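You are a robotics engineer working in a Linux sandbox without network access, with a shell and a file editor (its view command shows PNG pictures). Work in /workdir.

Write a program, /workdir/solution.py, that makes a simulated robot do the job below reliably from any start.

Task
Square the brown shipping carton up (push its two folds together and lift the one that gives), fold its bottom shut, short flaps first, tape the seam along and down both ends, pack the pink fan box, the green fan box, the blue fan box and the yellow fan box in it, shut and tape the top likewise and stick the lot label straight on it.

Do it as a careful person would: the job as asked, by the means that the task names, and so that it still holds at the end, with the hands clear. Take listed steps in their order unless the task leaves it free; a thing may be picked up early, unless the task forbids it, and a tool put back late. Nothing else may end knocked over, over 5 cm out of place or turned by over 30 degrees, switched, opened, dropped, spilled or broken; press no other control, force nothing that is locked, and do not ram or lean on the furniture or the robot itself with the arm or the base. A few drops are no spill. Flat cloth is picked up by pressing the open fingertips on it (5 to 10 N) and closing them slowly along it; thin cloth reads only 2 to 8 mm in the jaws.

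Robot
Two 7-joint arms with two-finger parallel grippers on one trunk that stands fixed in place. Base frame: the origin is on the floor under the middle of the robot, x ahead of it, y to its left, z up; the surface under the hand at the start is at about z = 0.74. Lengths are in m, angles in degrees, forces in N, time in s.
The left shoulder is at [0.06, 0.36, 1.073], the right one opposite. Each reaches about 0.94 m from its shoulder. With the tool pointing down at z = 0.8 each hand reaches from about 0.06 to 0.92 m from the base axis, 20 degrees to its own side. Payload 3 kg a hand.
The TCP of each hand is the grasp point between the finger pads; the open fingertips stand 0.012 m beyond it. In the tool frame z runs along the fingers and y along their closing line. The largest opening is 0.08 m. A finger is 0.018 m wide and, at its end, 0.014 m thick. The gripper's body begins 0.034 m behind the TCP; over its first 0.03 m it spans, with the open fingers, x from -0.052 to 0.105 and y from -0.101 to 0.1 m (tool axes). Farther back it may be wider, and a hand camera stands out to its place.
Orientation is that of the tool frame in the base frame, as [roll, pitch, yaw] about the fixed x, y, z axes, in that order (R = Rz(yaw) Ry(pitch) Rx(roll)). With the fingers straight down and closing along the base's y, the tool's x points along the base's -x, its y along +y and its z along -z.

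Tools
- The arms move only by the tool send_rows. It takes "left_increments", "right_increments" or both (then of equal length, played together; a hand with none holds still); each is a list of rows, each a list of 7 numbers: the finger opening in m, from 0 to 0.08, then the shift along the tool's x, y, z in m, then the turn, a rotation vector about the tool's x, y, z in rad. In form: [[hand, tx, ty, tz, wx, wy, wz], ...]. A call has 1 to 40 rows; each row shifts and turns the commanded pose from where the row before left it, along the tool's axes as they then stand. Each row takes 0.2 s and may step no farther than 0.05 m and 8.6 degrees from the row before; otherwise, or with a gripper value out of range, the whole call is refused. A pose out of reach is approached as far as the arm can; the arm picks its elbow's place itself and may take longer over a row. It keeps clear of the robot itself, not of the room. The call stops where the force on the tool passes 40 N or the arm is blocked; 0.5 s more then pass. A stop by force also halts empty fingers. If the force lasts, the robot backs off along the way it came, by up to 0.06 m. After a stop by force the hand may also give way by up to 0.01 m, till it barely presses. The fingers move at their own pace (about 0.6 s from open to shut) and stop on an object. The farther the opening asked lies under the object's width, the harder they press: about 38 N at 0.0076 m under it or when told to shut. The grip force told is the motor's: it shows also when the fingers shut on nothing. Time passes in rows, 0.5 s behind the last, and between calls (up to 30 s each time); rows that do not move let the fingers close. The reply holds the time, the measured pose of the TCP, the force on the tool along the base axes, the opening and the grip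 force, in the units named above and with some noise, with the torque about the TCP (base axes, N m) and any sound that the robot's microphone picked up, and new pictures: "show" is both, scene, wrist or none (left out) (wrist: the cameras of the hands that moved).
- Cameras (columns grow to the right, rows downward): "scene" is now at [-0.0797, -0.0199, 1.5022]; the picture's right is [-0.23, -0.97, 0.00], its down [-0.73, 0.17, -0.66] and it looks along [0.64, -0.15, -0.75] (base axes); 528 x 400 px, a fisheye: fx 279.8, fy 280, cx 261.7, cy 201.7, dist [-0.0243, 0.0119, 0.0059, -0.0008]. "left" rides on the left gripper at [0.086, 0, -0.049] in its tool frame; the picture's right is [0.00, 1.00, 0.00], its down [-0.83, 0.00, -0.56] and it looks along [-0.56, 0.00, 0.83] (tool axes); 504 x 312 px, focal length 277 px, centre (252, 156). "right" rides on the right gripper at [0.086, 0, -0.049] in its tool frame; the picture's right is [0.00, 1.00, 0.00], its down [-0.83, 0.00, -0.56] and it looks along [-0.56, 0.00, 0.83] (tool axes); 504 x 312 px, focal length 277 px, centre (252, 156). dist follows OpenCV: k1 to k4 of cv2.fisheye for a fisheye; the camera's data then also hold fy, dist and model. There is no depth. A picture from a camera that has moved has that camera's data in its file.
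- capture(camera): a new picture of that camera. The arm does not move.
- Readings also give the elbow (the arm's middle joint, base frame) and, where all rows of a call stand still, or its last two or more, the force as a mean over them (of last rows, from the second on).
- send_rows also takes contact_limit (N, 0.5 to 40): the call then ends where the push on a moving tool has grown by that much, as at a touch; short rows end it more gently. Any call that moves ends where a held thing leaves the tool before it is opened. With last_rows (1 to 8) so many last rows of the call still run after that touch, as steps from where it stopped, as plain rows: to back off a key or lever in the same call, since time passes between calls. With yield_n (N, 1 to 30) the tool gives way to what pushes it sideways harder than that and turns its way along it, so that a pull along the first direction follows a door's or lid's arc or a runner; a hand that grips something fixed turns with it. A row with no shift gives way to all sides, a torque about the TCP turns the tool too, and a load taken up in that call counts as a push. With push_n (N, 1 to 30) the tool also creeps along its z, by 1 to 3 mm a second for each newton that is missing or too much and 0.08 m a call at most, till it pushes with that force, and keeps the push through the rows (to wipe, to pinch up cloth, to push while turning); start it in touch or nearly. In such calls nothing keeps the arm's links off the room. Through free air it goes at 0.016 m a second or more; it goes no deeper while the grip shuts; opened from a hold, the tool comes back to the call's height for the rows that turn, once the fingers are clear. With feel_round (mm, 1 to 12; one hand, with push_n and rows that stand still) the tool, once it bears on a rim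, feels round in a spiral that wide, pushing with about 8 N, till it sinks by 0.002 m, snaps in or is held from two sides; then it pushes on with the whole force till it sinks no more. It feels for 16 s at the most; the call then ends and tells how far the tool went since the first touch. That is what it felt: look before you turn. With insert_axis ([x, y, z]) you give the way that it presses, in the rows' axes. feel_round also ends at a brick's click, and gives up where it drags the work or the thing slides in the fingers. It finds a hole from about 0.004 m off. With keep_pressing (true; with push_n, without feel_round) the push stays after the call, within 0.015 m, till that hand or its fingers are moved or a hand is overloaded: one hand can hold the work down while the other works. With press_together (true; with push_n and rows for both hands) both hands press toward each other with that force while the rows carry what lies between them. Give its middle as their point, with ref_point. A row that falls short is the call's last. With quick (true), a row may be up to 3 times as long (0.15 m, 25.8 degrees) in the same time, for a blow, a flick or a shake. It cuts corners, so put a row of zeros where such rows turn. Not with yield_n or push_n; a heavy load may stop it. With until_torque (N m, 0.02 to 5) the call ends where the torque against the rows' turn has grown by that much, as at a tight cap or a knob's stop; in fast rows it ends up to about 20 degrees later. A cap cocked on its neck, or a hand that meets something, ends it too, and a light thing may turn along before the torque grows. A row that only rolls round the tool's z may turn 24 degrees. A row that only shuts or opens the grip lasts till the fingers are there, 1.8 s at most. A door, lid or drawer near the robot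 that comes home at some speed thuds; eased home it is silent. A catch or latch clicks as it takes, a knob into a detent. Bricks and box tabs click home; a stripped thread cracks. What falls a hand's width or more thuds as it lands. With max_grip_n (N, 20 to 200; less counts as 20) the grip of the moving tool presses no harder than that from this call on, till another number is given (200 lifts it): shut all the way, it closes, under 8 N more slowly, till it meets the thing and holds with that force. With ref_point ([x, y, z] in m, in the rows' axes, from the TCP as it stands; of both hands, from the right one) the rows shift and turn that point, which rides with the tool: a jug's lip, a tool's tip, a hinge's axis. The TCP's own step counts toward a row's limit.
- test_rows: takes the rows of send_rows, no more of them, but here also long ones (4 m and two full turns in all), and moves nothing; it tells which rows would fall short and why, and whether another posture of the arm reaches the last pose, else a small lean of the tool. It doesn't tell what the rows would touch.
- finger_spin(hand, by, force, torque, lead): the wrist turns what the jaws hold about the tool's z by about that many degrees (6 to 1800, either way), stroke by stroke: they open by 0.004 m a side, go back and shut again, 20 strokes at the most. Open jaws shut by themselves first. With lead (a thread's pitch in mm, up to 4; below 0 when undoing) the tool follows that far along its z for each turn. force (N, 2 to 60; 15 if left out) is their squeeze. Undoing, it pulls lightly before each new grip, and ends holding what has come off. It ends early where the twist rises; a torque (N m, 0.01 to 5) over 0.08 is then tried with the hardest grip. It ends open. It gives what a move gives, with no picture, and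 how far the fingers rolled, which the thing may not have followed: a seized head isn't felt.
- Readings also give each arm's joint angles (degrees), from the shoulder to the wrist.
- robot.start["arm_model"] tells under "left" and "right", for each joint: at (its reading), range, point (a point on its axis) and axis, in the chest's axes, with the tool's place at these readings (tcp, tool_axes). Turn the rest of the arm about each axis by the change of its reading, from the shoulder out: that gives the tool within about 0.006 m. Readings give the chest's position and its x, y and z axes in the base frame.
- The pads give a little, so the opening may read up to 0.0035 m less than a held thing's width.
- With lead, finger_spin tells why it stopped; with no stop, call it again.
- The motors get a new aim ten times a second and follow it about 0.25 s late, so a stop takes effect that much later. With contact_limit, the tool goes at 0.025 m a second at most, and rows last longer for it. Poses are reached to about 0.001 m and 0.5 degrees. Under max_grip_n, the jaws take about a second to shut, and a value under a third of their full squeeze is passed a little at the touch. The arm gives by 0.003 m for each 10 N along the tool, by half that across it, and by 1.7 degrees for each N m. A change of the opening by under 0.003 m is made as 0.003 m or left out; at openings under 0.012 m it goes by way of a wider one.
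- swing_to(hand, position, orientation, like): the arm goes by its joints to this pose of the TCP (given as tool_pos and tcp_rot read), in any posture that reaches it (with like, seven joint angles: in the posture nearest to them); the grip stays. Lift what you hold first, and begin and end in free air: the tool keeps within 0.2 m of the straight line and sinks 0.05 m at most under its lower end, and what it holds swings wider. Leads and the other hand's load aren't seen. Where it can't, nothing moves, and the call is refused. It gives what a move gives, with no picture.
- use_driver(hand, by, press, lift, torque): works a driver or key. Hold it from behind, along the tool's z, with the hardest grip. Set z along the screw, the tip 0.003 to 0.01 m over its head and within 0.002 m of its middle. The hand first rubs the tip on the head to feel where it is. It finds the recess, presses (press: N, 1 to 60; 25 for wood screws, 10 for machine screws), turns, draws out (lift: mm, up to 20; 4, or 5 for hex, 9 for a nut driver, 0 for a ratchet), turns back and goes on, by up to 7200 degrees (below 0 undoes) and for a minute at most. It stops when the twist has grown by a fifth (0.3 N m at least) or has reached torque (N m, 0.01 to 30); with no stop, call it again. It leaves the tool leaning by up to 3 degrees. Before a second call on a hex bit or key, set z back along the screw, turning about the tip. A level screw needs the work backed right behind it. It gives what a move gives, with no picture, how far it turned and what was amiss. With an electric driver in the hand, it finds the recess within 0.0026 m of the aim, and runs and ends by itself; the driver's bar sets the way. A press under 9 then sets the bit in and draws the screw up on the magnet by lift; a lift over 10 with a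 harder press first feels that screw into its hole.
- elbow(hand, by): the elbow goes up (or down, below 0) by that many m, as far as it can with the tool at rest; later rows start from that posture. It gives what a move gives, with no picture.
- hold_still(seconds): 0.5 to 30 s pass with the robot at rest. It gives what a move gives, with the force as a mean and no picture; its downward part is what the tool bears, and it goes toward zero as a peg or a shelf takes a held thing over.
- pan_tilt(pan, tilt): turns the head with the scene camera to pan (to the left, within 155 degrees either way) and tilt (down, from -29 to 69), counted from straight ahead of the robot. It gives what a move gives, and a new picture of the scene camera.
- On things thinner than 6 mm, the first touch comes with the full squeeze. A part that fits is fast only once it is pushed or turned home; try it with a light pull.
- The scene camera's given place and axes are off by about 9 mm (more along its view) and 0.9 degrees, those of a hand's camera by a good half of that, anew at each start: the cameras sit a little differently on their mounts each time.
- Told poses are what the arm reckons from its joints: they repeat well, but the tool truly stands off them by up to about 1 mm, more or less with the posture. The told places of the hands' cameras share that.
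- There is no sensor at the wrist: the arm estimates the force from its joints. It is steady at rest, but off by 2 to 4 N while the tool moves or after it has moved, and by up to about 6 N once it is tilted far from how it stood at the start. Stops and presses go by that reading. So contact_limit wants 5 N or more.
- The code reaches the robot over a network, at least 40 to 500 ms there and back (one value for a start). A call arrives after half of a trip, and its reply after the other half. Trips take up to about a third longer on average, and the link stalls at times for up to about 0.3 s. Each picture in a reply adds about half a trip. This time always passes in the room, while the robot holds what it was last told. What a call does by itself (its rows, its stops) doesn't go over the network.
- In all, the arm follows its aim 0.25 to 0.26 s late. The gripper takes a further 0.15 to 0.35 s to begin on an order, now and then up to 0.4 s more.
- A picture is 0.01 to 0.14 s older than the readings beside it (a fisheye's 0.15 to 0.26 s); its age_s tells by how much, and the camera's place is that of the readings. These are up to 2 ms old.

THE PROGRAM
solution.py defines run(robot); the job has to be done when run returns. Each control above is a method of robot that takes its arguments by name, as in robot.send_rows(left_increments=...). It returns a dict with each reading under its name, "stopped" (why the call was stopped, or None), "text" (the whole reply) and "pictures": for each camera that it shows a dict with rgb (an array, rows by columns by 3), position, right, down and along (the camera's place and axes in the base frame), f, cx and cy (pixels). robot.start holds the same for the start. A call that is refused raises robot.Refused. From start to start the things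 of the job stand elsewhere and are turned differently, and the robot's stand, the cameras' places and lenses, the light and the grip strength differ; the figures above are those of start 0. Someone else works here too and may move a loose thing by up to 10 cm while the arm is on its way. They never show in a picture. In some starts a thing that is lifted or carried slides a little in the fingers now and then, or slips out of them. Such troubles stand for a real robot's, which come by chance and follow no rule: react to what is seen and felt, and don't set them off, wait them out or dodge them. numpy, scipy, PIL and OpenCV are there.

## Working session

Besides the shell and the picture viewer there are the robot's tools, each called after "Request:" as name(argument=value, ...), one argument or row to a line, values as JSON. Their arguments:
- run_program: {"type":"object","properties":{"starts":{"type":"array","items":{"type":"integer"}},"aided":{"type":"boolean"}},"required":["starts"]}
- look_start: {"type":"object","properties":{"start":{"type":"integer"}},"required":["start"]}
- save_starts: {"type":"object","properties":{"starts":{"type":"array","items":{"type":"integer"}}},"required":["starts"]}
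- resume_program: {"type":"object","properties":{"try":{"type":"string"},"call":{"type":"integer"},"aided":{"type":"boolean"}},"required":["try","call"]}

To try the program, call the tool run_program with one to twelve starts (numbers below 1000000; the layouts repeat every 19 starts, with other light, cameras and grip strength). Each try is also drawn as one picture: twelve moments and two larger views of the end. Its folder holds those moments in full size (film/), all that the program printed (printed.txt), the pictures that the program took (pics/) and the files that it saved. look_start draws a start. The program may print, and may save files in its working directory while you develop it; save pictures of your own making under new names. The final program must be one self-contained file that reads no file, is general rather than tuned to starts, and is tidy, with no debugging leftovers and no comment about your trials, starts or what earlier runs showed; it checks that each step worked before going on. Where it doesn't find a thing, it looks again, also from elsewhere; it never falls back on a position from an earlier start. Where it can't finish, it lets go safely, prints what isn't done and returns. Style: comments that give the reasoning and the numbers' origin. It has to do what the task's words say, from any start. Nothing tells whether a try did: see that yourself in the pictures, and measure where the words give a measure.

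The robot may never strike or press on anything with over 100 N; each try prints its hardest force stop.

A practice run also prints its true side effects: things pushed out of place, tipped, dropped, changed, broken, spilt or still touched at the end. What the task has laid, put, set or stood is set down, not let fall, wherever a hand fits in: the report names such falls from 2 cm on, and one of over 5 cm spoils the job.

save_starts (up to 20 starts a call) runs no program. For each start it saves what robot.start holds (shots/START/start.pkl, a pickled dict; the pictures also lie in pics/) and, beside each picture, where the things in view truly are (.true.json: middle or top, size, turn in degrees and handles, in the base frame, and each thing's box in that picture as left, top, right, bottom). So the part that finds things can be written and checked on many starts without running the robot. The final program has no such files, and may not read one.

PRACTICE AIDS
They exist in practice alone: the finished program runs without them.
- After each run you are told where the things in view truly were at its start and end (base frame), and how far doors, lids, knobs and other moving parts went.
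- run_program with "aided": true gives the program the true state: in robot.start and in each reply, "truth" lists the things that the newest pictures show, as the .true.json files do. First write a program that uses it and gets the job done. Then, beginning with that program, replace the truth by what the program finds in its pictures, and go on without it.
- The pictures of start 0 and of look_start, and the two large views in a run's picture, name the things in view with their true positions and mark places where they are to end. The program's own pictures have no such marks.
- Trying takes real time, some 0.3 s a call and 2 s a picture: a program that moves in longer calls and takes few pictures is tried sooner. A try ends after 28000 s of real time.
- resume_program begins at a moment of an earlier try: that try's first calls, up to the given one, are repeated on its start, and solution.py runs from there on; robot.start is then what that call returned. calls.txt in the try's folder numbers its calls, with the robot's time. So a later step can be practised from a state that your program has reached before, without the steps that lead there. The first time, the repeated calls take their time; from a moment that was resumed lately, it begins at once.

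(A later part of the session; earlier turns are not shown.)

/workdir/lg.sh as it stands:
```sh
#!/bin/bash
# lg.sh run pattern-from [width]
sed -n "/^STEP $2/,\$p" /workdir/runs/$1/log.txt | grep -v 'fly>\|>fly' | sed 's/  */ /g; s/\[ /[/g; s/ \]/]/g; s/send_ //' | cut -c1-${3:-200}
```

```bash
cd /workdir && cat src/f_plan.py
```

```text
# ---------------------------------------------------------------- planning where to work
# A `block` (spot, low corner, high corner) is something to keep clear of. A trial gives a score: 1 or more is at ease,
# 0 or less is impossible.

ROOM, MARGIN = 0.012, 8  # distance from things and from a joint's limit that count as at ease


def feeder_blocks(label):
    return [(label, (-0.028, -0.062, TABLE), (0.087, 0.062, LABEL_Z)), (label, (*-LABEL_HALF, 0.808), (*LABEL_HALF, LABEL_Z))]


def leaflet_blocks(leaflet):
    return [(leaflet, (0.026 * i, -0.21, TABLE), (0.2, 0.21, TABLE + 0.053 * (i + 1))) for i in range(5)]


def gun_blocks(gun):
    return [(gun, (-0.153, -0.028, TABLE), (0, -0.004, 0.785)), (gun, (-0.02, -0.045, TABLE), (0.092, 0.066, 0.798)),
            (gun, (0.06, -0.064, TABLE), (0.156, 0.02, 0.798))]


def box_block(box):
    return box, (*-BOX_HALF[:2], TABLE), (*BOX_HALF[:2], TABLE + 2 * BOX_HALF[2])


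def carton_block(spot, stance, top=None):
    if stance is None:
        return spot, (-FLAT_HALF_LENGTH, -FLAT_HALF_WIDTH, TABLE), (FLAT_HALF_LENGTH, FLAT_HALF_WIDTH, TABLE + 0.013)
    half_width = HALF_WALL + FLAP if stance.on_wall else HALF_WIDTH
    top = top or stance.height + (HALF_WIDTH if stance.on_wall else HALF_WALL + FLAP)
    return spot, (-HALF_LENGTH, -half_width, TABLE), (HALF_LENGTH, half_width, top)


def gap(spheres, blocks):
    least = 1.0
    for spot, low, high in blocks:
        local = (spheres[:, :3] - [spot[0], spot[1], 0]) @ rot(Z, spot[2])
        beyond = np.maximum(low - local, local - high)
        least = min(least, (np.linalg.norm(np.maximum(beyond, 0), axis=1) + np.minimum(beyond.max(1), 0) - spheres[:, 3]).min())
    return least


def rims(quads):
    """Points along the edges of quads, as spheres without size."""
    points = quads[:, :, None] + (np.roll(quads, -1, 1) - quads)[:, :, None] * np.arange(8)[:, None] / 8
    return np.pad(points.reshape(-1, 3), ((0, 0), (0, 1)))


def filled(use):
    """The spheres that a use of space fills, and the ease of reaching it. A use is (hand, pose) or spheres."""
    if isinstance(use, np.ndarray):
        return use, 1
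    hand, pose = use
    joints, margin = posture(hand, pose.position, pose.R)
    spheres = hand_spheres(pose.position, pose.R, 0.08 if pose.opening is None else pose.opening)
    # With the hand's back nearer than 0.29 to the shoulder's axis, the elbow folds to its limit on the way down.
    ease = min(margin / MARGIN, (math.dist(pose.carrying(-TOOL_LENGTH * Z)[:2], SHOULDER[hand][:2]) - 0.28) / 0.02)
    return spheres if joints is None else np.concatenate([spheres, arm_spheres(hand, joints)]), ease


def trials(uses, blocks, room=ROOM):
    for use in uses:
        spheres, ease = filled(use)
        yield min(ease, gap(spheres, blocks) / room)


class NoRoom(Trouble):
    """No candidate passes its trials."""


def best_of(candidates, tried, what, least=0.0):
    """The first candidate that is at ease in all its trials, or else the one whose worst trial is best."""
    best, best_score = None, least
    for candidate in candidates:
        score = 1
        for trial in tried(candidate):
            score = min(score, trial)
            if score <= best_score:
                break
        else:
            best, best_score = candidate, score
            if score == 1:
                break
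    if best is None:
        raise NoRoom(f"there is no room for {what}")
    return best


def depth_on(table, point):
    """How far a point lies inside the table's front and left edges."""
    ahead, left, _ = (np.append(point[:2], 0) - axes(table)[0]) @ rot(Z, table[2])
    return min(ahead, -left)


def turn_uses(turn, start, goal, tilt):
    first, last = turn_grips(turn, start, goal)
    for hand, side in SIDE.items():
        for half in (0.118, 0.145):
            yield hand, at_end(side, last, goal[2], 0, half, tilt)
            yield hand, at_end(side, first, start[2], -90, half)
        yield hand, at_end(side, np.append(last[:2], CLEAR_Z), goal[2], 0, 0.19)
        yield hand, at_end(side, np.append(first[:2], CLEAR_Z), start[2], -90, 0.19)
    for stance, spot in ((turn.before, start), (turn.after, goal)):
        yield rims(made_up(stance, spot).quads())


def work_uses(work):
    """The outermost poses of all that is done at the work spot, but for the label."""
    for side in (-1, 1):
        yield "left", inside(work, 0.783, side * 0.027, roll=side * 13, opening=0.066)
        yield "left", inside(work, 0.88, side * 0.014, roll=side * 13, opening=0.066)
    yield "left", inside(work, 1.0, 0)
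    for turn, following in zip(TURNS[::-1], TURNS[-2::-1]):
        yield from turn_uses(turn, landing(following, work), landing(turn, work), turn.tilt)
    for hand, side in SIDE.items():
        yield hand, at_corner(side, work, 0.024, -0.008, 0.023, -43, 0.02)
        yield hand, at_corner(side, work, 0.024, 0.004, 0.045, -7, 0.064, True)
        yield hand, at_corner(side, work, -0.015, 0.05, 0.023, -25)
        yield hand, on_short_flap(side, work, -0.02, 0.17)
        for stance in LEVELS:
            yield hand, on_long_flap(side, work, stance, 0, off=0.02).moved(Z * 0.1)
            yield hand, on_long_flap(side, work, stance, 84, 0.047)
    yield from showing(work).items()
    for stance in LEVELS:
        for pose in (holding(work, stance, -0.075, 90), holding(work, stance, 0.06, 90), standing_by(work, stance)):
            yield "left", pose
        for pose in gun_approach(work, stance, NOMINAL_HOLD) + gun_turning(work, stance, NOMINAL_HOLD):
            yield "right", pose
        yield "right", rolling(work, stance, NOMINAL_HOLD, -0.114, ON_SEAM, -55)
        for turn in (0, 180):
            for pose in up_the_end(shifted(work, 0, 0, turn), stance, NOMINAL_HOLD, 30)[1::4]:
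                yield "right", pose


def nose_use(work):
    """The gun's nose and roll where the top strips begin."""
    middle, e, _ = axes(work, LEVELS[UPRIGHT][2] - CLIMB[0][0])
    return np.array([(*(middle + side * e * out + Z * up), radius) for side in (1, -1)
                     for out, up, radius in ((0.17, 0.02, 0.04), (0.22, 0.1, 0.056))])


def flat_rims(spot):
    return rims(place(FLAT_CARTON[[5, 17]], spot))


def squaring_uses(spot, work):
    yield flat_rims(spot)
    for (hand, side), key in itertools.product(SIDE.items(), ((RAISED, 0.002), (0, -0.008))):
        yield hand, raising(side, spot, *key)
    yield "right", leaning_over(spot, 135)
    tube = shifted(spot, lower_wall(RAISED))
    yield from turn_uses(TURNS[0], tube, work, TURNS[0].tilt)
    yield rims(made_up(TUBE, shifted(tube, 0.075), skew=-45).quads())


def spots_near(spot, table, depths, lefts, headings, per_degree):
    """Spots at some depths on the table, the nearest to a wished one first."""
    spots = [np.array([table[0] + depth - (y - table[1]) * math.tan(math.radians(table[2])), y, angle])
             for depth in depths for y in lefts for angle in headings]
    return sorted(spots, key=lambda other: np.linalg.norm((other - spot) * [1, 1, per_degree]))


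def plan_work(table, label, blocks):
    """Where the carton is folded, packed and taped. Turned a little to the right, both arms reach round it best."""
    def tried(work):
        yield (depth_on(table, work) - 0.089) / 0.02
        yield gap(nose_use(work), feeder_blocks(label)) / ROOM
        yield from trials(work_uses(work), blocks)

    spots = spots_near((0.52, -0.2, 70), table, np.arange(0.11, 0.22, 0.02), np.arange(-0.26, -0.03, 0.02), range(65, 91, 5), 0.005)
    return best_of(spots, tried, "the work")


def drag_uses(start, goal, top, offset=(0, 0)):
    return [use for share in (0, 1, 0.5) for use in dragging(start, goal, share, top, offset).items()]


def plan_press(start, goal, table, blocks):
    """The offset nearest to the flat carton's middle at which both hands reach it all the way."""
    def tried(offset):
        uses = drag_uses(start, goal, TABLE, offset)
        for _, pose in uses[:2]:
            yield ([FLAT_HALF_LENGTH, FLAT_HALF_WIDTH] - abs((pose.position - axes(start)[0]) @ rot(Z, start[2]))[:2]).min() / 0.035
        yield min(depth_on(table, pose.position) for _, pose in uses) / 0.03
        yield from trials(uses, blocks)

    offsets = itertools.product(np.arange(-5, 6) * 0.025, np.arange(-4, 5) * 0.025)
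    return best_of(sorted(offsets, key=np.linalg.norm), tried, "the hands on the flat carton")


def plan_drag(start, goal, table, blocks):
    """The spots through which the flat carton is dragged: straight, or by way of one where it has room to turn."""
    leeway = min(ROOM, gap(flat_rims(start), blocks) - 0.002)

    def tried(way):
        for a, b in zip(way, way[1:]):
            for share in np.linspace(0.1, 1, 10):
                yield (gap(flat_rims(a + (b - a) * share), blocks) - leeway) / 0.002 + 1
                yield min(depth_on(table, pose.position) for pose in dragging(a, b, share, TABLE).values()) / 0.03

    turning = [shifted((*start[:2], 0), x, y, start[2]) for x in np.arange(-0.16, 0.1, 0.02) for y in np.arange(-0.1, 0.11, 0.02)]
    turning.sort(key=lambda via: np.linalg.norm((via - start)[:2]) + np.linalg.norm((via - goal)[:2]))
    return best_of([[start, goal]] + [[start, via, goal] for via in turning], tried, "dragging the carton")


def plan_squaring(flat, work, table, blocks):
    """The spot nearest to the flat carton at which it can be squared up and then taken between the hands."""
    def tried(spot):
        yield (depth_on(table, spot) - 0.08) / 0.02
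        yield from trials(squaring_uses(spot, work), blocks)

    spots = spots_near(flat, table, np.arange(0.1, 0.26, 0.02), np.arange(-0.36, 0, 0.02), range(65, 101, 5), 0.002)
    return best_of([flat, *spots] if 65 <= flat[2] <= 100 else spots, tried, "squaring the carton")


def plan_labelling(carton, label, table, blocks):
    """The spot nearest to the shut carton at which it leaves the hand room to come at the label."""
    def tried(spot):
        yield (depth_on(table, spot) - 0.085) / 0.02
        yield gap(rims(made_up(UPRIGHT, spot, (90,) * 4).quads()), blocks) / ROOM
        if spot is not carton:
            yield from trials(drag_uses(carton, spot, LEVELS[UPRIGHT][2]), blocks)
        yield from trials([("left", peeling(label, pulled, 0.04)) for pulled in (-0.035, 0)], [carton_block(spot, UPRIGHT, 0.845)], 0.04)
        yield from trials([("left", laying(spot, 0.042, 0.18)), ("left", laying(spot, 0.032, 0.035)),
                           ("left", laying(spot, 0.09, 0.04)), ("right", dabbing(spot, -0.052, 0))], blocks)

    spots = spots_near(carton, table, np.arange(0.105, 0.24, 0.02), np.arange(-0.44, 0.2, 0.02), [carton[2]], 0)
    return best_of([carton, *spots], tried, "labelling the carton")


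def grip_trials(box, grip, blocks):
    pose = on_box(box, grip)
    yield from trials([("left", pose), ("left", pose.raised(0.92))], blocks + [box_block(box)], 0.008)
    yield gap(rims(place(FAN_BOX, box) + Z * 0.05), blocks) / 0.002  # it may lie under the label


def plan_grip(box, grips, blocks):
    return best_of(grips, lambda grip: grip_trials(box, grip, blocks), "the fingers at a fan box", least=0.45)


def plan_slide(box, table, blocks):
    """For a box that the fingers cannot get round: a fingertip's pose on it, and a shift that brings it into the open."""
    leeway = min(0.004, gap(rims(place(FAN_BOX, box)), blocks) - 0.002)

    def tried(shift):
        for share in (1, 0.25, 0.5, 0.75):
            yield (gap(rims(place(FAN_BOX, box + shift * share)), blocks) - leeway) / 0.002 + 1
        yield min(depth_on(table, corner) for corner in place(FAN_BOX[4], box + shift)) / 0.02
        yield max(min(grip_trials(box + shift, grip, blocks)) for grip in OTHER_GRIPS[:8])

    shift = best_of([heading(a) * way for way in (0.03, 0.05, 0.07, 0.1) for a in range(0, 360, 20)], tried, "sliding a fan box")
    poses = [tip_at(np.append(box[:2], 0.775), down(yaw, lean), 0.0) for lean in (0, 15) for yaw in range(0, 360, 30)]
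    return best_of(poses, lambda pose: trials([("left", pose), ("left", pose.moved(shift))], blocks, 0.008), "a finger on a fan box"), shift


def plan_box_place(box, grip, taken, table, blocks):
    """A place for a box that is clear of the spheres `taken` and where it can be picked up for packing."""
    def tried(spot):
        yield min(depth_on(table, corner) for corner in place(FAN_BOX[4], spot)) / 0.02
        yield gap(taken, [box_block(spot)]) / 0.03
        yield gap(rims(place(FAN_BOX, spot)), blocks) / 0.045
        yield from grip_trials(spot, grip, blocks)
        yield from grip_trials(spot, PACKING_GRIPS[grip[0] // 180], blocks)

    spots = [np.array([x, y, angle + grip[0]]) for x in np.arange(0.36, 0.82, 0.03) for y in np.arange(-0.1, 0.5, 0.03)
             for angle in (0, 90, -90, 180)]
    spots.sort(key=lambda spot: np.linalg.norm((spot - box)[:2]) + 0.0005 * abs(wrap(spot[2] - box[2])))
    return best_of(spots, tried, "a box")


def righting_uses(way):
    first = way[0].opened(0.05)
    return [("right", pose) for pose in (first, first.moved(-0.08 * first.R[:, 2]), *way[3::3])]


def rightings(gun):
    """The ways to stand a fallen gun on its nose, the most upright grip first."""
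    return sorted((righting(gun, pitch) for pitch in range(0, 171, 10)), key=lambda way: way[0].R[2, 2])


def righting_trials(way, table, blocks):
    yield -way[0].R[2, 2] / cosd(45)
    yield from trials(righting_uses(way), [*blocks, (table, (0, -TABLE_WIDTH, 0.7), (1, 0, TABLE - 0.002))], 0.008)


def plan_righting(gun, table, blocks):
    return best_of(rightings(gun), partial(righting_trials, table=table, blocks=blocks), "the fingers at the tape gun", least=0.8)


def on_edge(gun):
    return abs(gun.R[2, 2]) < 0.5


def gap_to_gun(spheres, gun):
    """For a gun that lies any way up."""
    return gap(np.column_stack([(spheres[:, :3] - gun.position) @ gun.R + Z * GUN_Z, spheres[:, 3]]), gun_blocks((0, 0, 0)))


def carrying_uses(spot, stance, tilt):
    for (hand, side), (lift, half) in itertools.product(SIDE.items(), ((0, 0.145), (0, CLASPED), (0.1, 0.16))):
        yield hand, at_end(side, axes(spot, stance.height + CARRY_UP + lift)[0], spot[2], 0, half, tilt)


def plan_making_way(gun, carton, stance, table, blocks):
    """Where to carry the carton to get at a gun that has fallen beside it, and the hands' tilt that clears the gun."""
    uses = [rims(gun.carrying(GUN)) + [0, 0, 0, 0.08]] if on_edge(gun) else righting_uses(plan_righting(gun, table, blocks))

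    def tried_tilt(tilt):
        return [min(ease, gap_to_gun(spheres, gun) / 0.01) for spheres, ease in map(filled, carrying_uses(carton, stance, tilt))]

    def tried(spot):
        yield (depth_on(table, spot) - 0.089) / 0.02
        for share in (1, 0.3, 0.6):
            yield gap(rims(made_up(stance, carton + (spot - carton) * share).quads()), blocks) / ROOM
        yield from trials(uses, [carton_block(spot, stance)], 0.025)
        yield from trials(carrying_uses(spot, stance, tilt), blocks)

    tilt = best_of((25, 35, 45), tried_tilt, "the hands at the carton", least=0.3)
    spots = spots_near(carton, table, np.arange(0.11, 0.2, 0.02), carton[1] + np.arange(0.04, 0.28, 0.02), [carton[2]], 0)
    return best_of(spots, tried, "the carton", least=0.3), tilt


def plan_shove(gun, table, blocks):
    """For a fallen gun that cannot be gripped: the open fingers' pose beside its roll, and their way that pushes it free.

    One that stands on edge is pushed sideways at the top, which lays it over.
    """
    roll, body = gun.carrying(ROLL), rims(gun.carrying(GUN))
    leeway = min(0.004, gap(body, blocks) - 0.004)
    tip = np.append(roll[:2], roll[2] + 0.025 if on_edge(gun) else TABLE + 0.018)

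    def beside(angle, yaw, lean):
        poses = [tip_at(tip - heading(angle) * out, down(angle + yaw, lean), 0.035) for out in np.arange(0.04, 0.22, 0.01)]
        return next((pose for pose in poses if min(gap_to_gun(hand_spheres(*pose.moved(Z * up)), gun) for up in (0, 0.04)) > 0.01), poses[-1])

    def tried(candidate):
        pose, shift, travel = candidate
        yield depth_on(table, roll + shift) / 0.1
        for share in (1, 0.25, 0.5, 0.75):
            yield (gap(body + np.append(shift * share, 0), blocks) - leeway) / 0.004 + 1
        yield from trials([("right", pose.moved(way)) for way in (0, Z * 0.1, travel)], blocks, 0.008)
        if on_edge(gun):
            yield (abs(unit(shift) @ gun.R[:, 2]) - 0.65) / 0.3
        else:
            yield max(min(righting_trials(way, table, blocks)) for way in rightings(gun.moved(shift))[:5])

    starts = [(beside(angle, *hand), heading(angle)) for hand in itertools.product((0, 180), (0, 25, -25)) for angle in range(0, 360, 20)]
    # The fingers come down up to 0.04 short of the gun.
    candidates = [(pose, ahead * way, ahead * (way + 0.04)) for way in (0.07, 0.11, 0.15) for pose, ahead in starts]
    return best_of(candidates, tried, "the fingers at the tape gun")[::2]
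```

```bash
cd /workdir && cat src/a_base.py; cat dbg.py; cat gl.sh; cat lq.sh
```

```text
"""Make up a flat shipping carton, pack four fan boxes in it, tape it shut and label it.

Words used throughout: a `spot` is (x, y, heading in degrees) of a thing on the table. For the carton,
e is the direction of its seam (towards the robot's left end), f points across it away from the robot.
Lengths are in m, angles in degrees, forces in N.
"""
import contextlib
import itertools
import math
import re
from functools import partial
from typing import NamedTuple

import cv2
import numpy as np
from scipy.optimize import least_squares
from scipy.spatial.transform import Rotation

X, Y, Z = np.eye(3)
TABLE = 0.74
HANDS = ("left", "right")
SIDE = {"left": 1, "right": -1}


class Trouble(Exception):
    """A step did not come out as it should."""


# ---------------------------------------------------------------- geometry

def sind(angle):
    return math.sin(math.radians(angle))


def cosd(angle):
    return math.cos(math.radians(angle))


def wrap(angle, period=360):
    return (angle + period / 2) % period - period / 2


def unit(v):
    return v / np.linalg.norm(v)


def heading(angle):
    return np.array([cosd(angle), sind(angle), 0.0])


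def bearing(v):
    return math.degrees(math.atan2(v[1], v[0]))


def rot(axis, angle):
    return cv2.Rodrigues(axis * math.radians(angle))[0]


def frame(z, x):
    """Tool orientation with the fingers along z and the camera on the side of x."""
    x = unit(x - z * (x @ z))
    return np.column_stack([x, np.cross(z, x), z])


def leaning(direction, lean):
    """Straight down, but leaning by an angle towards a level direction."""
    return direction * sind(lean) - Z * cosd(lean)


def down(yaw, lean=0):
    """Fingers down, leaning towards a heading; the hand's camera looks ahead along that heading."""
    return frame(leaning(heading(yaw), lean), -heading(yaw))


def axes(spot, height=0.0):
    """A spot's point at a height, and its directions e and f."""
    return np.array([spot[0], spot[1], height]), heading(spot[2]), heading(spot[2] - 90)


def place(points, spot):
    """Points of a thing's own frame (x along its heading) in the base frame."""
    return np.asarray(points) @ rot(Z, spot[2]).T + [spot[0], spot[1], 0]


def shifted(spot, along, left=0.0, turn=0.0):
    """A spot moved along its heading and to its left, and turned."""
    return np.array([*place([along, left, 0], spot)[:2], spot[2] + turn])


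def grid(spot, along, across, height):
    """Points at all pairs of distances along a spot's heading and to its left."""
    u, v = np.meshgrid(along, across, indexing="ij")
    return place(np.stack([u, v, np.full(u.shape, height)], -1), spot)


def cuboid(low, high):
    """The six faces of a box between two corners, as quads."""
    corners = np.array(list(itertools.product(*zip(low, high))))
    return corners[[[0, 1, 3, 2], [4, 5, 7, 6], [0, 1, 5, 4], [2, 3, 7, 6], [0, 2, 6, 4], [1, 3, 7, 5]]]


def drum(x, y, radius, low, high):
    """An upright cylinder, as quads."""
    rim = [(x + radius * cosd(a), y + radius * sind(a)) for a in range(0, 361, 15)]
    sides = [[(*p, low), (*q, low), (*q, high), (*p, high)] for p, q in zip(rim, rim[1:])]
    caps = [[(x, y, z)] + [(*p, z) for p in rim[i:i + 3]] for i in range(0, 24, 2) for z in (low, high)]
    return np.array(sides + caps)


# ---------------------------------------------------------------- the arms' kinematics
# Link lengths as read from robot.start["arm_model"]. The left arm's readings mirror the right arm's.

SHOULDER = {hand: np.array([0.06, 0.36 * SIDE[hand], 1.073]) for hand in HANDS}
UPPER_ARM, ELBOW_OFFSET, FOREARM, WRIST_OFFSET, TOOL_LENGTH = 0.316, 0.0825, 0.384, 0.088, 0.207
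# The elbow's lower limit is raised to 40: the arm is straight at about 27 and has no reserve left there.
LIMITS = np.array([[-164, 164], [-99, 99], [-164, 164], [40, 174], [-164, 164], [-33, 179], [-209, 119]])


def arm_points(hand, joints):
    """An arm's elbow, wrist and TCP, and the orientation after each joint."""
    R, frames = np.eye(3), []
    for i, angle in enumerate(joints):
        R = R @ (rot(Y, angle) if i % 2 else rot(Z, -SIDE[hand] * angle))
        frames.append(R)
    elbow = SHOULDER[hand] + frames[2] @ [ELBOW_OFFSET, 0, UPPER_ARM]
    wrist = elbow + frames[3] @ [-ELBOW_OFFSET, 0, FOREARM]
    return elbow, wrist, wrist + frames[5] @ [-WRIST_OFFSET, 0, TOOL_LENGTH], frames


def arm_spheres(hand, joints):
    """Spheres (x, y, z, radius) that fill an arm down to its hand."""
    shoulder, (elbow, wrist, tcp, frames) = SHOULDER[hand], arm_points(hand, joints)
    spheres = [(shoulder - Z * d, 0.083) for d in (0, 0.08, 0.16, 0.24, 0.32)]
    spheres += [(shoulder + frames[2][:, 2] * d, 0.073) for d in (0.08, 0.16, 0.24)] + [(elbow, 0.088)]
    spheres += [(wrist - frames[3][:, 2] * d, 0.068) for d in (0.36, 0.29, 0.22, 0.15, 0.08, 0)]
    spheres += [(wrist + frames[4] @ [0, 0.07, -d], 0.048) for d in (0, 0.07, 0.14)]
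    spheres += [(tcp - frames[6][:, 2] * d, 0.05) for d in (0.26, 0.21, 0.16, 0.11)]
    return np.array([(*centre, radius) for centre, radius in spheres])


def hand_spheres(position, R, opening):
    """Spheres (x, y, z, radius) that fill a hand: its body, the block and the camera on it, and the fingers."""
    spheres = [(x, y, z, 0.018) for x in (-0.014, 0.014) for y in np.linspace(-0.084, 0.084, 7) for z in (-0.052, -0.082)]
    spheres += [(-0.034, y, -0.062, 0.019) for y in (-0.015, 0.015)] + [(0.048, 0, -0.066, 0.018), (0.084, 0, -0.052, 0.026)]
    spheres += [(0, side * (opening / 2 + radius), z, radius) for side in (1, -1)
                for z, radius in ((0.004, 0.008), (-0.008, 0.009), (-0.023, 0.012))]
    spheres = np.array(spheres)
    return np.column_stack([position + spheres[:, :3] @ R.T, spheres[:, 3]])


def postures(hand, position, R):
    """All joint angles that give a tool pose, the best first, each with its least distance from a limit.

    The last joint is swept through its range; the other six then follow in closed form.
    """
    def dot(a, b):
        return (a * b).sum(-1, keepdims=True)

    sign = -SIDE[hand]
    l1, l2 = math.hypot(UPPER_ARM, ELBOW_OFFSET), math.hypot(FOREARM, ELBOW_OFFSET)
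    bend1, bend2 = math.atan2(ELBOW_OFFSET, UPPER_ARM), math.atan2(ELBOW_OFFSET, FOREARM)
    j7 = np.radians(np.tile(np.arange(-207, 119, 3.0), 2))[:, None]
    branch = np.repeat([1, -1], len(j7) // 2)[:, None]
    x6 = np.cos(j7) * R[:, 0] - sign * np.sin(j7) * R[:, 1]
    y6 = np.cross(R[:, 2], x6)
    reach = position - TOOL_LENGTH * R[:, 2] + WRIST_OFFSET * x6 - SHOULDER[hand]
    length = np.sqrt(dot(reach, reach))
    reach = reach / length
    with np.errstate(invalid="ignore", divide="ignore"):
        j4 = np.pi - np.arccos((l1 ** 2 + l2 ** 2 - length ** 2) / (2 * l1 * l2)) + bend1 + bend2
        slope = np.arccos((l2 ** 2 + length ** 2 - l1 ** 2) / (2 * l2 * length)) + bend2
        across = y6 - reach * dot(y6, reach)
        size = np.sqrt(dot(across, across))
        share = dot(reach, y6) / np.tan(slope) / size
        to_elbow = (share * across + branch * np.sqrt(1 - share ** 2) * np.cross(reach, across)) / size
    z4, y4 = np.cos(slope) * reach - np.sin(slope) * to_elbow, np.cross(to_elbow, reach)
    x4 = np.cross(y4, z4)
    z3 = np.cos(j4) * z4 - np.sin(j4) * x4
    j1, j2 = np.arctan2(z3[:, 1:2], z3[:, :1]), np.arccos(np.clip(z3[:, 2:], -1, 1))
    j3 = np.arctan2(y4[:, 2:], -np.cross(y4, z3)[:, 2:])
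    j5, j6 = np.arctan2(-dot(y6, x4), dot(y6, y4)), np.arctan2(-dot(z4, x6), dot(z4, R[:, 2]))
    back = np.pi * (abs(j3) > np.pi / 2)
    q = np.degrees(np.hstack([sign * wrap(j1 + back, 2 * np.pi), np.cos(back) * j2, sign * wrap(j3 + back, 2 * np.pi),
                              j4, sign * j5, j6, j7]))
    margin = np.minimum(q - LIMITS[:, 0], LIMITS[:, 1] - q).min(1)
    swivel = np.degrees(np.arcsin(np.minimum(abs(y4[:, 2]), 1)))
    good = np.flatnonzero((margin > 0) & (to_elbow[:, 2] > 0) & (swivel < 55))
    # An upright elbow keeps the arms apart and off the work; nearness to a limit weighs three times as much.
    order = good[np.argsort(swivel[good] + 3 * np.maximum(0, 30 - margin[good]))]
    return list(zip(q[order], margin[order]))


def unlike(joints, other):
    """How much two postures differ. The first and third joints count together: with the upper arm upright they are one."""
    change = joints - other
    return abs(change[0] + change[2]) + abs(change[4:]).sum()


def posture(hand, position, R):
    return next(iter(postures(hand, position, R)), (None, -1))


# ---- development only
import sys, pickle, os, base64, traceback, time
np.set_printoptions(precision=4, suppress=True, linewidth=200)
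_log = None
def LOG(*a):
    print(*a, file=_log, flush=True)
_n = [0]
def _wrap(cls, name):
    def deco(f):
        orig = getattr(cls, name); setattr(cls, name, lambda self, *a, **k: f(orig, self, *a, **k))
    return deco
def _truth(rig):
    t = rig.readings.get('truth') or []
    return {x['name']: x for x in (t['things'] if isinstance(t, dict) else t)}
_T = {}; _P = [0]
@_wrap(Rig, 'picture')
def _(orig, self, name):
    p = orig(self, name); R = self.readings
    tag = f"p{_n[0]:03d}_{name}"; _n[0] += 1
    pickle.dump(dict(name=name, data=p.data, joints={h: self.joints(h) for h in HANDS}, opening={h: self.opening(h) for h in HANDS},
                     pose={h: tuple(self.pose(h)) for h in HANDS}, truth=R.get('truth'), clock=R['clock'],
                     cams={n: (c.cast, c.error.copy()) for n, c in self.cameras.items()}), open(tag + '.pkl', 'wb'))
    _P[0] = self.pose('right'); p.tag = tag; _T.update(_truth(self))
    return p
@_wrap(Rig, 'call')
def _(orig, self, control, **k):
    try: r = orig(self, control, **k)
    except Refused as e:
        LOG('  REFUSED', control, e); raise
    if control != 'capture':
        fr = [f for f in traceback.extract_stack() if f.name not in ('_', '<lambda>', '<genexpr>', 'move', 'go', 'swing', 'call', 'grip', 'wait')][-2:]
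        hs = [h for h in HANDS if h + '_increments' in k or k.get('hand') == h or control == 'hold_still']
        LOG(f"  {r['clock']:.1f} {control[:5]} {fr[0].name}>{fr[1].name}:{fr[1].lineno}", *[f"{h[0].upper()} {np.round(r[h + '_tool_pos'], 3)} F{np.round(r[h + '_contact_force']).astype(int)} o{r[h + '_opening']:.3f} J{np.round(r[h + '_joint angles']).astype(int)}" for h in hs],
            str(r.get('heard', ''))[:90], ('G%.0f' % r[hs[0] + '_finger_force']) if hs and 'max_grip_n' in k else '', 'STOP ' + r['stopped'] if r['stopped'] else '', *[f'SHORT {key} {r[key]}' for key in r if 'out of reach' in key])
        if control == 'swing_to':
            h = k['hand']; d = np.linalg.norm(r[h + '_elbow'] - arm_points(h, k["like"])[0]); u = unlike(self.joints(h), np.array(k['like']))
            if d > 0.04 or u > 30: LOG('     ODD elbow', round(d, 2), 'unlike', round(u), 'like', np.round(k['like']).astype(int))
        if SNAP and any(w in fr[0].name + fr[1].name for w in SNAP):
            keep = dict(self.readings); c = self.robot.capture(camera='scene'); t = {x['name']: x for x in c.get('truth') or []}; self.readings = keep
            cv2.imwrite(f"s{r['clock']:06.1f}.png", c['pictures']['scene']['rgb'][:, :, ::-1]); T = t.get('brown shipping carton', {})
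            LOG('     SNAP', T.get('centre'), T.get('yaw'), *[f"{''.join(w[0] for w in n[22:].split())}={x['now']:.0f}" for n, x in sorted(t.items()) if 'now' in x and n.split()[-1] == 'flap' and n.split()[3] in ('front', 'back') and x['now'] > 10 and abs(x['now'] - 90) > 0.7])
    return r
SNAP = ()
_fit = fit
def fit(things, pictures, *a, **k):
    _fit(things, pictures, *a, **k)
    for t in things:
        name = {'card': 'brown shipping carton', 'gun': 'red tape gun', 'white': 'lot label'}.get(t.colour, t.colour + ' fan box'); T = _T.get(name, {})
        extra = ' '.join(f"{''.join(w[0] for w in n[22:].split())}={x['now']}" for n, x in sorted(_T.items()) if 'now' in x and t.colour == 'card')
        if t.colour == 'gun' and len(t.values) == 3 and t.spread[0] > 1 and T:
            P = _P[0]; c, h = (np.array(T['centre']) - P.position) @ P.R, (np.array(T['handles'][0]) - P.position) @ P.R
            a = math.degrees(math.atan2((c - h)[2], -(c - h)[0])); m = -(rot(Y, -a) @ down(0) @ c)
            extra = f'TRUEHOLD {a:.1f} {m[0]:.4f} {m[2]:.4f}'
        LOG('FIT', t.colour, [getattr(p, 'tag', '')[:6] for p in pictures][:3], t.values.round(4), f'm{t.match:.2f} n{t.evidence}', '| true', T.get('centre'), T.get('yaw'), T.get('tilt'), extra)
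@_wrap(Job, 'let_go')
def _(orig, self):
    LOG('LETGO', traceback.format_exc().strip().splitlines()[-1][-200:], [f'{f.name}:{f.lineno}' for f in traceback.extract_tb(sys.exc_info()[2])][1:4]); orig(self)
def run(robot):
    global _log
    _log = open('log.txt', 'w')
    job = Job(robot); steps = job.steps(); first = 0
    if RESUME:
        first, state, cams, aims = pickle.loads(base64.b64decode(RESUME))
        job.__dict__.update(state); job.gun_home = job.gun if job.gun_home is None else job.gun_home; job.stance = job.stance and Stance(*job.stance)
        for n, (cast, error) in cams.items(): job.rig.cameras[n].cast, job.rig.cameras[n].error = cast, error
        for h in HANDS: job.rig.aim[h] = job.rig.aim[h].opened(aims[h])
    for i, (name, step) in enumerate(steps):
        if i < first: continue
        pickle.dump((job.rig.readings['clock'], (i, {k: tuple(v) if isinstance(v, Stance) else v for k, v in job.__dict__.items() if k not in ("rig", "pictures", "put_back")}, {n: (c.cast, c.error) for n, c in job.rig.cameras.items()}, {h: job.rig.aim[h].opening for h in HANDS})), open(f'state{i}.pkl', 'wb'))
        if i >= UNTIL: break
        LOG('STEP', i, name, job.rig.readings['clock'], 'cpu', round(time.process_time()), 'carton', job.carton, 'work', job.work)
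        try: job.attempt(step) if hasattr(job, 'attempt') else step()
        except Trouble as e:
            LOG('TROUBLE', e); print('TROUBLE in', i, name, ':', e)
            return
    print('all steps done', job.rig.readings['clock'])
def TRUE_ROLLER(job, spot, tag=''):
    rig = job.rig; keep = dict(rig.readings); c = rig.robot.capture(camera='scene'); t = {x['name']: x for x in c.get('truth') or []}
    cv2.imwrite(f"s{keep['clock']:06.1f}.png", c['pictures']['scene']['rgb'][:, :, ::-1])
    if 'red tape gun' not in t: t.update({x['name']: x for x in rig.robot.capture(camera='right').get('truth') or []})
    if 'red tape gun' not in t: return LOG('   gun not seen')
    g = t['red tape gun']; m, e, f = axes(spot, LEVELS[job.stance][2]); C, H = np.array(g['centre']), np.array(g['handles'][0])
    d = C - H; a = math.degrees(math.atan2(d[2], d @ e)) - 10.66; u, v = e * cosd(a) + Z * sind(a), -e * sind(a) + Z * cosd(a)
    side = (d @ f) / 0.093; r = C + 0.1415 * u - 0.0505 * v + f * side * 0.1415 - m; T = t.get('brown shipping carton', {})
    LOG(f'     ROLLER {tag} along {r @ e:.4f} h {r[2]:.4f} across {r @ f:.4f} lean {a + 90:.1f} side {math.degrees(side):.0f}', T.get('centre'), T.get('yaw'), T.get('tilt'))
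def TRUE_CARTON(job, tag=''):
    rig = job.rig; c = rig.robot.capture(camera='scene'); t = {x['name']: x for x in c.get('truth') or []}
    cv2.imwrite(f"s{rig.readings['clock']:06.1f}.png", c['pictures']['scene']['rgb'][:, :, ::-1])
    T = t.get('brown shipping carton')
    if not T: return LOG('   not seen')
    m, e, f = axes(job.carton); d = np.array(T['centre']) - m; off = d @ f
    LOG(f"     CARTON {tag} along {d @ e:.4f} across {off - np.sign(off) * 0.0868:.4f} z {d[2]} yaw {wrap(T['yaw'] - job.carton[2], 180):.1f} tilt {T['tilt']}",
        *[f"{''.join(w[0] for w in n[22:].split())}={x['now']:.1f}" for n, x in sorted(t.items()) if 'now' in x and n.split()[-1] == 'flap' and n.split()[3] in ('front', 'back')])

def TRUE_SPOT(job):
    rig = job.rig; c = rig.robot.capture(camera='scene'); t = {x['name']: x for x in c.get('truth') or []}
    T = t['brown shipping carton']; yaw = job.carton[2] + wrap(T['yaw'] - job.carton[2], 180)
    s = np.array([*T['centre'][:2], yaw]); m, e, f = axes(s)
    sg = np.sign((np.array(T['centre'][:2]) - job.carton[:2]) @ f[:2])
    s[:2] -= f[:2] * sg * 0.0868
    return s
_ffg = find_fallen_gun
def find_fallen_gun(pictures, roll):
    T = _T.get('red tape gun', {})
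    try: g = _ffg(pictures, roll)
    except Trouble: LOG('FALLEN not found', roll, T.get('centre')); raise
    LOG('FALLEN', [p.tag for p in pictures][:1], g.position.round(3), 'handle', g.carrying(np.array([-0.0915, -0.0172, 0])).round(3), 'z', g.R[:, 2].round(2), '| true', T.get('centre'), T.get('handles'), T.get('yaw'), T.get('tilt'))
    return g
_pd = plan_shove
def plan_shove(*a):
    p, s = _pd(*a); LOG('DRAW', p.position.round(3), p.R[:, 2].round(2), s.round(2)); return p, s
_pr = plan_righting
def plan_righting(*a):
    w = _pr(*a); LOG('RIGHT', w[0].position.round(3), w[0].R[:, 2].round(2), w[0].R[:, 0].round(2)); return w
_pm = plan_making_way
def plan_making_way(*a):
    r = _pm(*a); LOG('MAKEWAY', r); return r
#!/bin/bash
for r in runs/$1_*; do echo "== $r"; grep -h "FALLEN\|LETGO\|STOP\|DRAW\|RIGHT\|MAKEWAY\|elbow\|REFUSED\|SHORT\|BACK\|DROP\|TROUBLE" $r/log.txt | grep -v "as much as was asked\|lift_elbow" | sed 's/; the commanded.*//; s/stopped in //; s/(right hand)//; s/the force on the tool //; s/send_ //; s/(the readings.*//; s/ handle \[[^]]*\]//; s/ \[\[[^]]*\]\]//' | uniq | cut -c1-${2:-170} | head -${3:-30}; done
#!/bin/bash
# lq.sh run step [width]: the log without joints and box fits
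./lg.sh $1 $2 400 | sed 's/ J\[[^]]*\]//g; s/ | true/ |/; s/^ //; s/ (the readings.*//' | grep -v "^FIT \(pink\|green\|blue\|yellow\) \['p..._s'\]" | grep -v '^\(File\|~\|\^\|raise\|try\|self\.\|hold =\)' | sed -E 's/ [a-z_]+>/ /; s/\b(bbf|btf|fbf|ftf|lbf|ltf|rbf|rtf|rw|bw)=-?0\.[0-9] //g' | cut -c1-${3:-200}
```

```bash
cd /workdir && ls runs | tail -14; cat lg.sh; ./lg.sh runs/125_start74 15 220 | head -40
```

```text
123_start74
124_start72
125_start61
125_start63
125_start64
125_start72
125_start74
125_start76
125_start77
125_start79
125_start87
125_start88
125_start90
125_start92
#!/bin/bash
# lg.sh run pattern-from [width]
sed -n "/^STEP $2/,\$p" /workdir/runs/$1/log.txt | grep -v 'fly>\|>fly' | sed 's/  */ /g; s/\[ /[/g; s/ \]/]/g; s/send_ //' | cut -c1-${3:-200}sed: can't read /workdir/runs/runs/125_start74/log.txt: No such file or directory
```

```bash
cd /workdir && grep -n "hold_carton\|STEP\|LETGO" runs/125_start92/log.txt | cut -c1-230 | head -50
```

```text
1:STEP 0 look at the table 0.0 cpu 0 carton None work None
44:STEP 1 square the carton up 52.0 cpu 3 carton [  0.5399  -0.1778 175.9451] work None
234:STEP 2 stand it bottom up 427.2 cpu 14 carton [ 0.4217 -0.2077 95.2784] work [ 0.43 -0.2  90.  ]
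258:STEP 3 fold the short bottom flaps 472.7 cpu 15 carton [ 0.4286 -0.1991 91.2212] work [ 0.43 -0.2  90.  ]
273:STEP 4 fold the long bottom flaps 517.5 cpu 16 carton [ 0.4333 -0.1982 90.578 ] work [ 0.43 -0.2  90.  ]
288:STEP 5 tape the bottom 563.7 cpu 16 carton [ 0.4354 -0.1962 91.1001] work [ 0.43 -0.2  90.  ]
313:  620.8 swing hold_carton>fly:1580 L [ 0.306 -0.273  1.02 ] F[ 1  1 -3] o0.080 J[ 116   22  -46  122   16    5 -172]   
314:  622.5 send_ hold_carton>fly:1582 L [ 0.437 -0.271  1.02 ] F[ 1  0 -1] o0.080 J[  84   26  -24  110   24    7 -192]   
315:  629.0 send_ start_strip>hold_carton:2177 L [ 0.438 -0.271  0.943] F[ 2  3 17] o0.054 J[ 107   46  -49  107   25   10 -155]   
344:  710.5 swing hold_carton>fly:1580 L [ 0.305 -0.137  1.019] F[ 2  0 -2] o0.080 J[  -7   -8   71  148   -5   -5 -164]   
345:  712.7 send_ hold_carton>fly:1582 L [ 0.435 -0.137  1.021] F[ 1  0 -2] o0.080 J[-108   -8  165  133   34   -1 -210]   
346:  714.2 send_ start_strip>hold_carton:2177 L [ 0.435 -0.137  1.011] F[ 1  0 -2] o0.080 J[-107   -9  164  133   33   -2 -209]    SHORT left hand out of reach, approached as far as the arm can row 4 (row 4: joint 3, 7 at its end
347:LETGO <run_path>.FellShort: a move ended early (left hand out of reach, approached as far as the arm can) ['tape:2247', 'tape_from_right:2223', 'start_strip:2195']
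396:  832.8 swing hold_carton>fly:1580 L [ 0.305 -0.136  1.02 ] F[ 0  1 -1] o0.080 J[  -6   -8   70  148   -4   -4 -164]   
397:  835.3 send_ hold_carton>fly:1582 L [ 0.435 -0.135  1.02 ] F[ 2  1 -1] o0.080 J[-107   -8  164  133   33   -1 -209]   
398:  836.8 send_ start_strip>hold_carton:2177 L [ 0.434 -0.136  1.01 ] F[3 1 0] o0.080 J[-107   -9  165  133   34   -2 -210]    SHORT left hand out of reach, approached as far as the arm can row 4 (row 4: joint 3, 7 at its end (1
399:LETGO <run_path>.FellShort: a move ended early (left hand out of reach, approached as far as the arm can) ['tape:2247', 'tape_from_right:2223', 'start_strip:2195']
449:  956.5 swing hold_carton>fly:1580 L [ 0.305 -0.136  1.019] F[ 2  0 -1] o0.080 J[  -8   -9   73  148    0   -4 -167]   
450:  958.8 send_ hold_carton>fly:1582 L [ 0.434 -0.136  1.02 ] F[ 0  2 -1] o0.080 J[-108   -8  165  134   30   -1 -206]   
451:  960.3 send_ start_strip>hold_carton:2177 L [ 0.433 -0.137  1.011] F[0 1 0] o0.080 J[-105   -9  163  134   32   -2 -208]    SHORT left hand out of reach, approached as far as the arm can row 4 (row 4: joint 3, 7 at its end (1
452:LETGO <run_path>.FellShort: a move ended early (left hand out of reach, approached as far as the arm can) ['tape:2247', 'tape_from_right:2223', 'start_strip:2195']
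501:  1074.2 swing hold_carton>fly:1580 L [ 0.305 -0.136  1.019] F[ 0  0 -2] o0.080 J[  -8   -9   72  148   -2   -5 -166]   
502:  1076.5 send_ hold_carton>fly:1582 L [ 0.434 -0.135  1.019] F[ 2  0 -1] o0.080 J[-106   -8  164  133   34   -1 -210]   
503:  1078.0 send_ start_strip>hold_carton:2177 L [ 0.434 -0.136  1.01 ] F[2 1 0] o0.080 J[-106   -9  164  133   34   -2 -209]    SHORT left hand out of reach, approached as far as the arm can row 4 (row 4: joint 3, 7 at its end (
504:LETGO <run_path>.FellShort: a move ended early (left hand out of reach, approached as far as the arm can) ['tape:2247', 'tape_from_right:2223', 'start_strip:2195']
```

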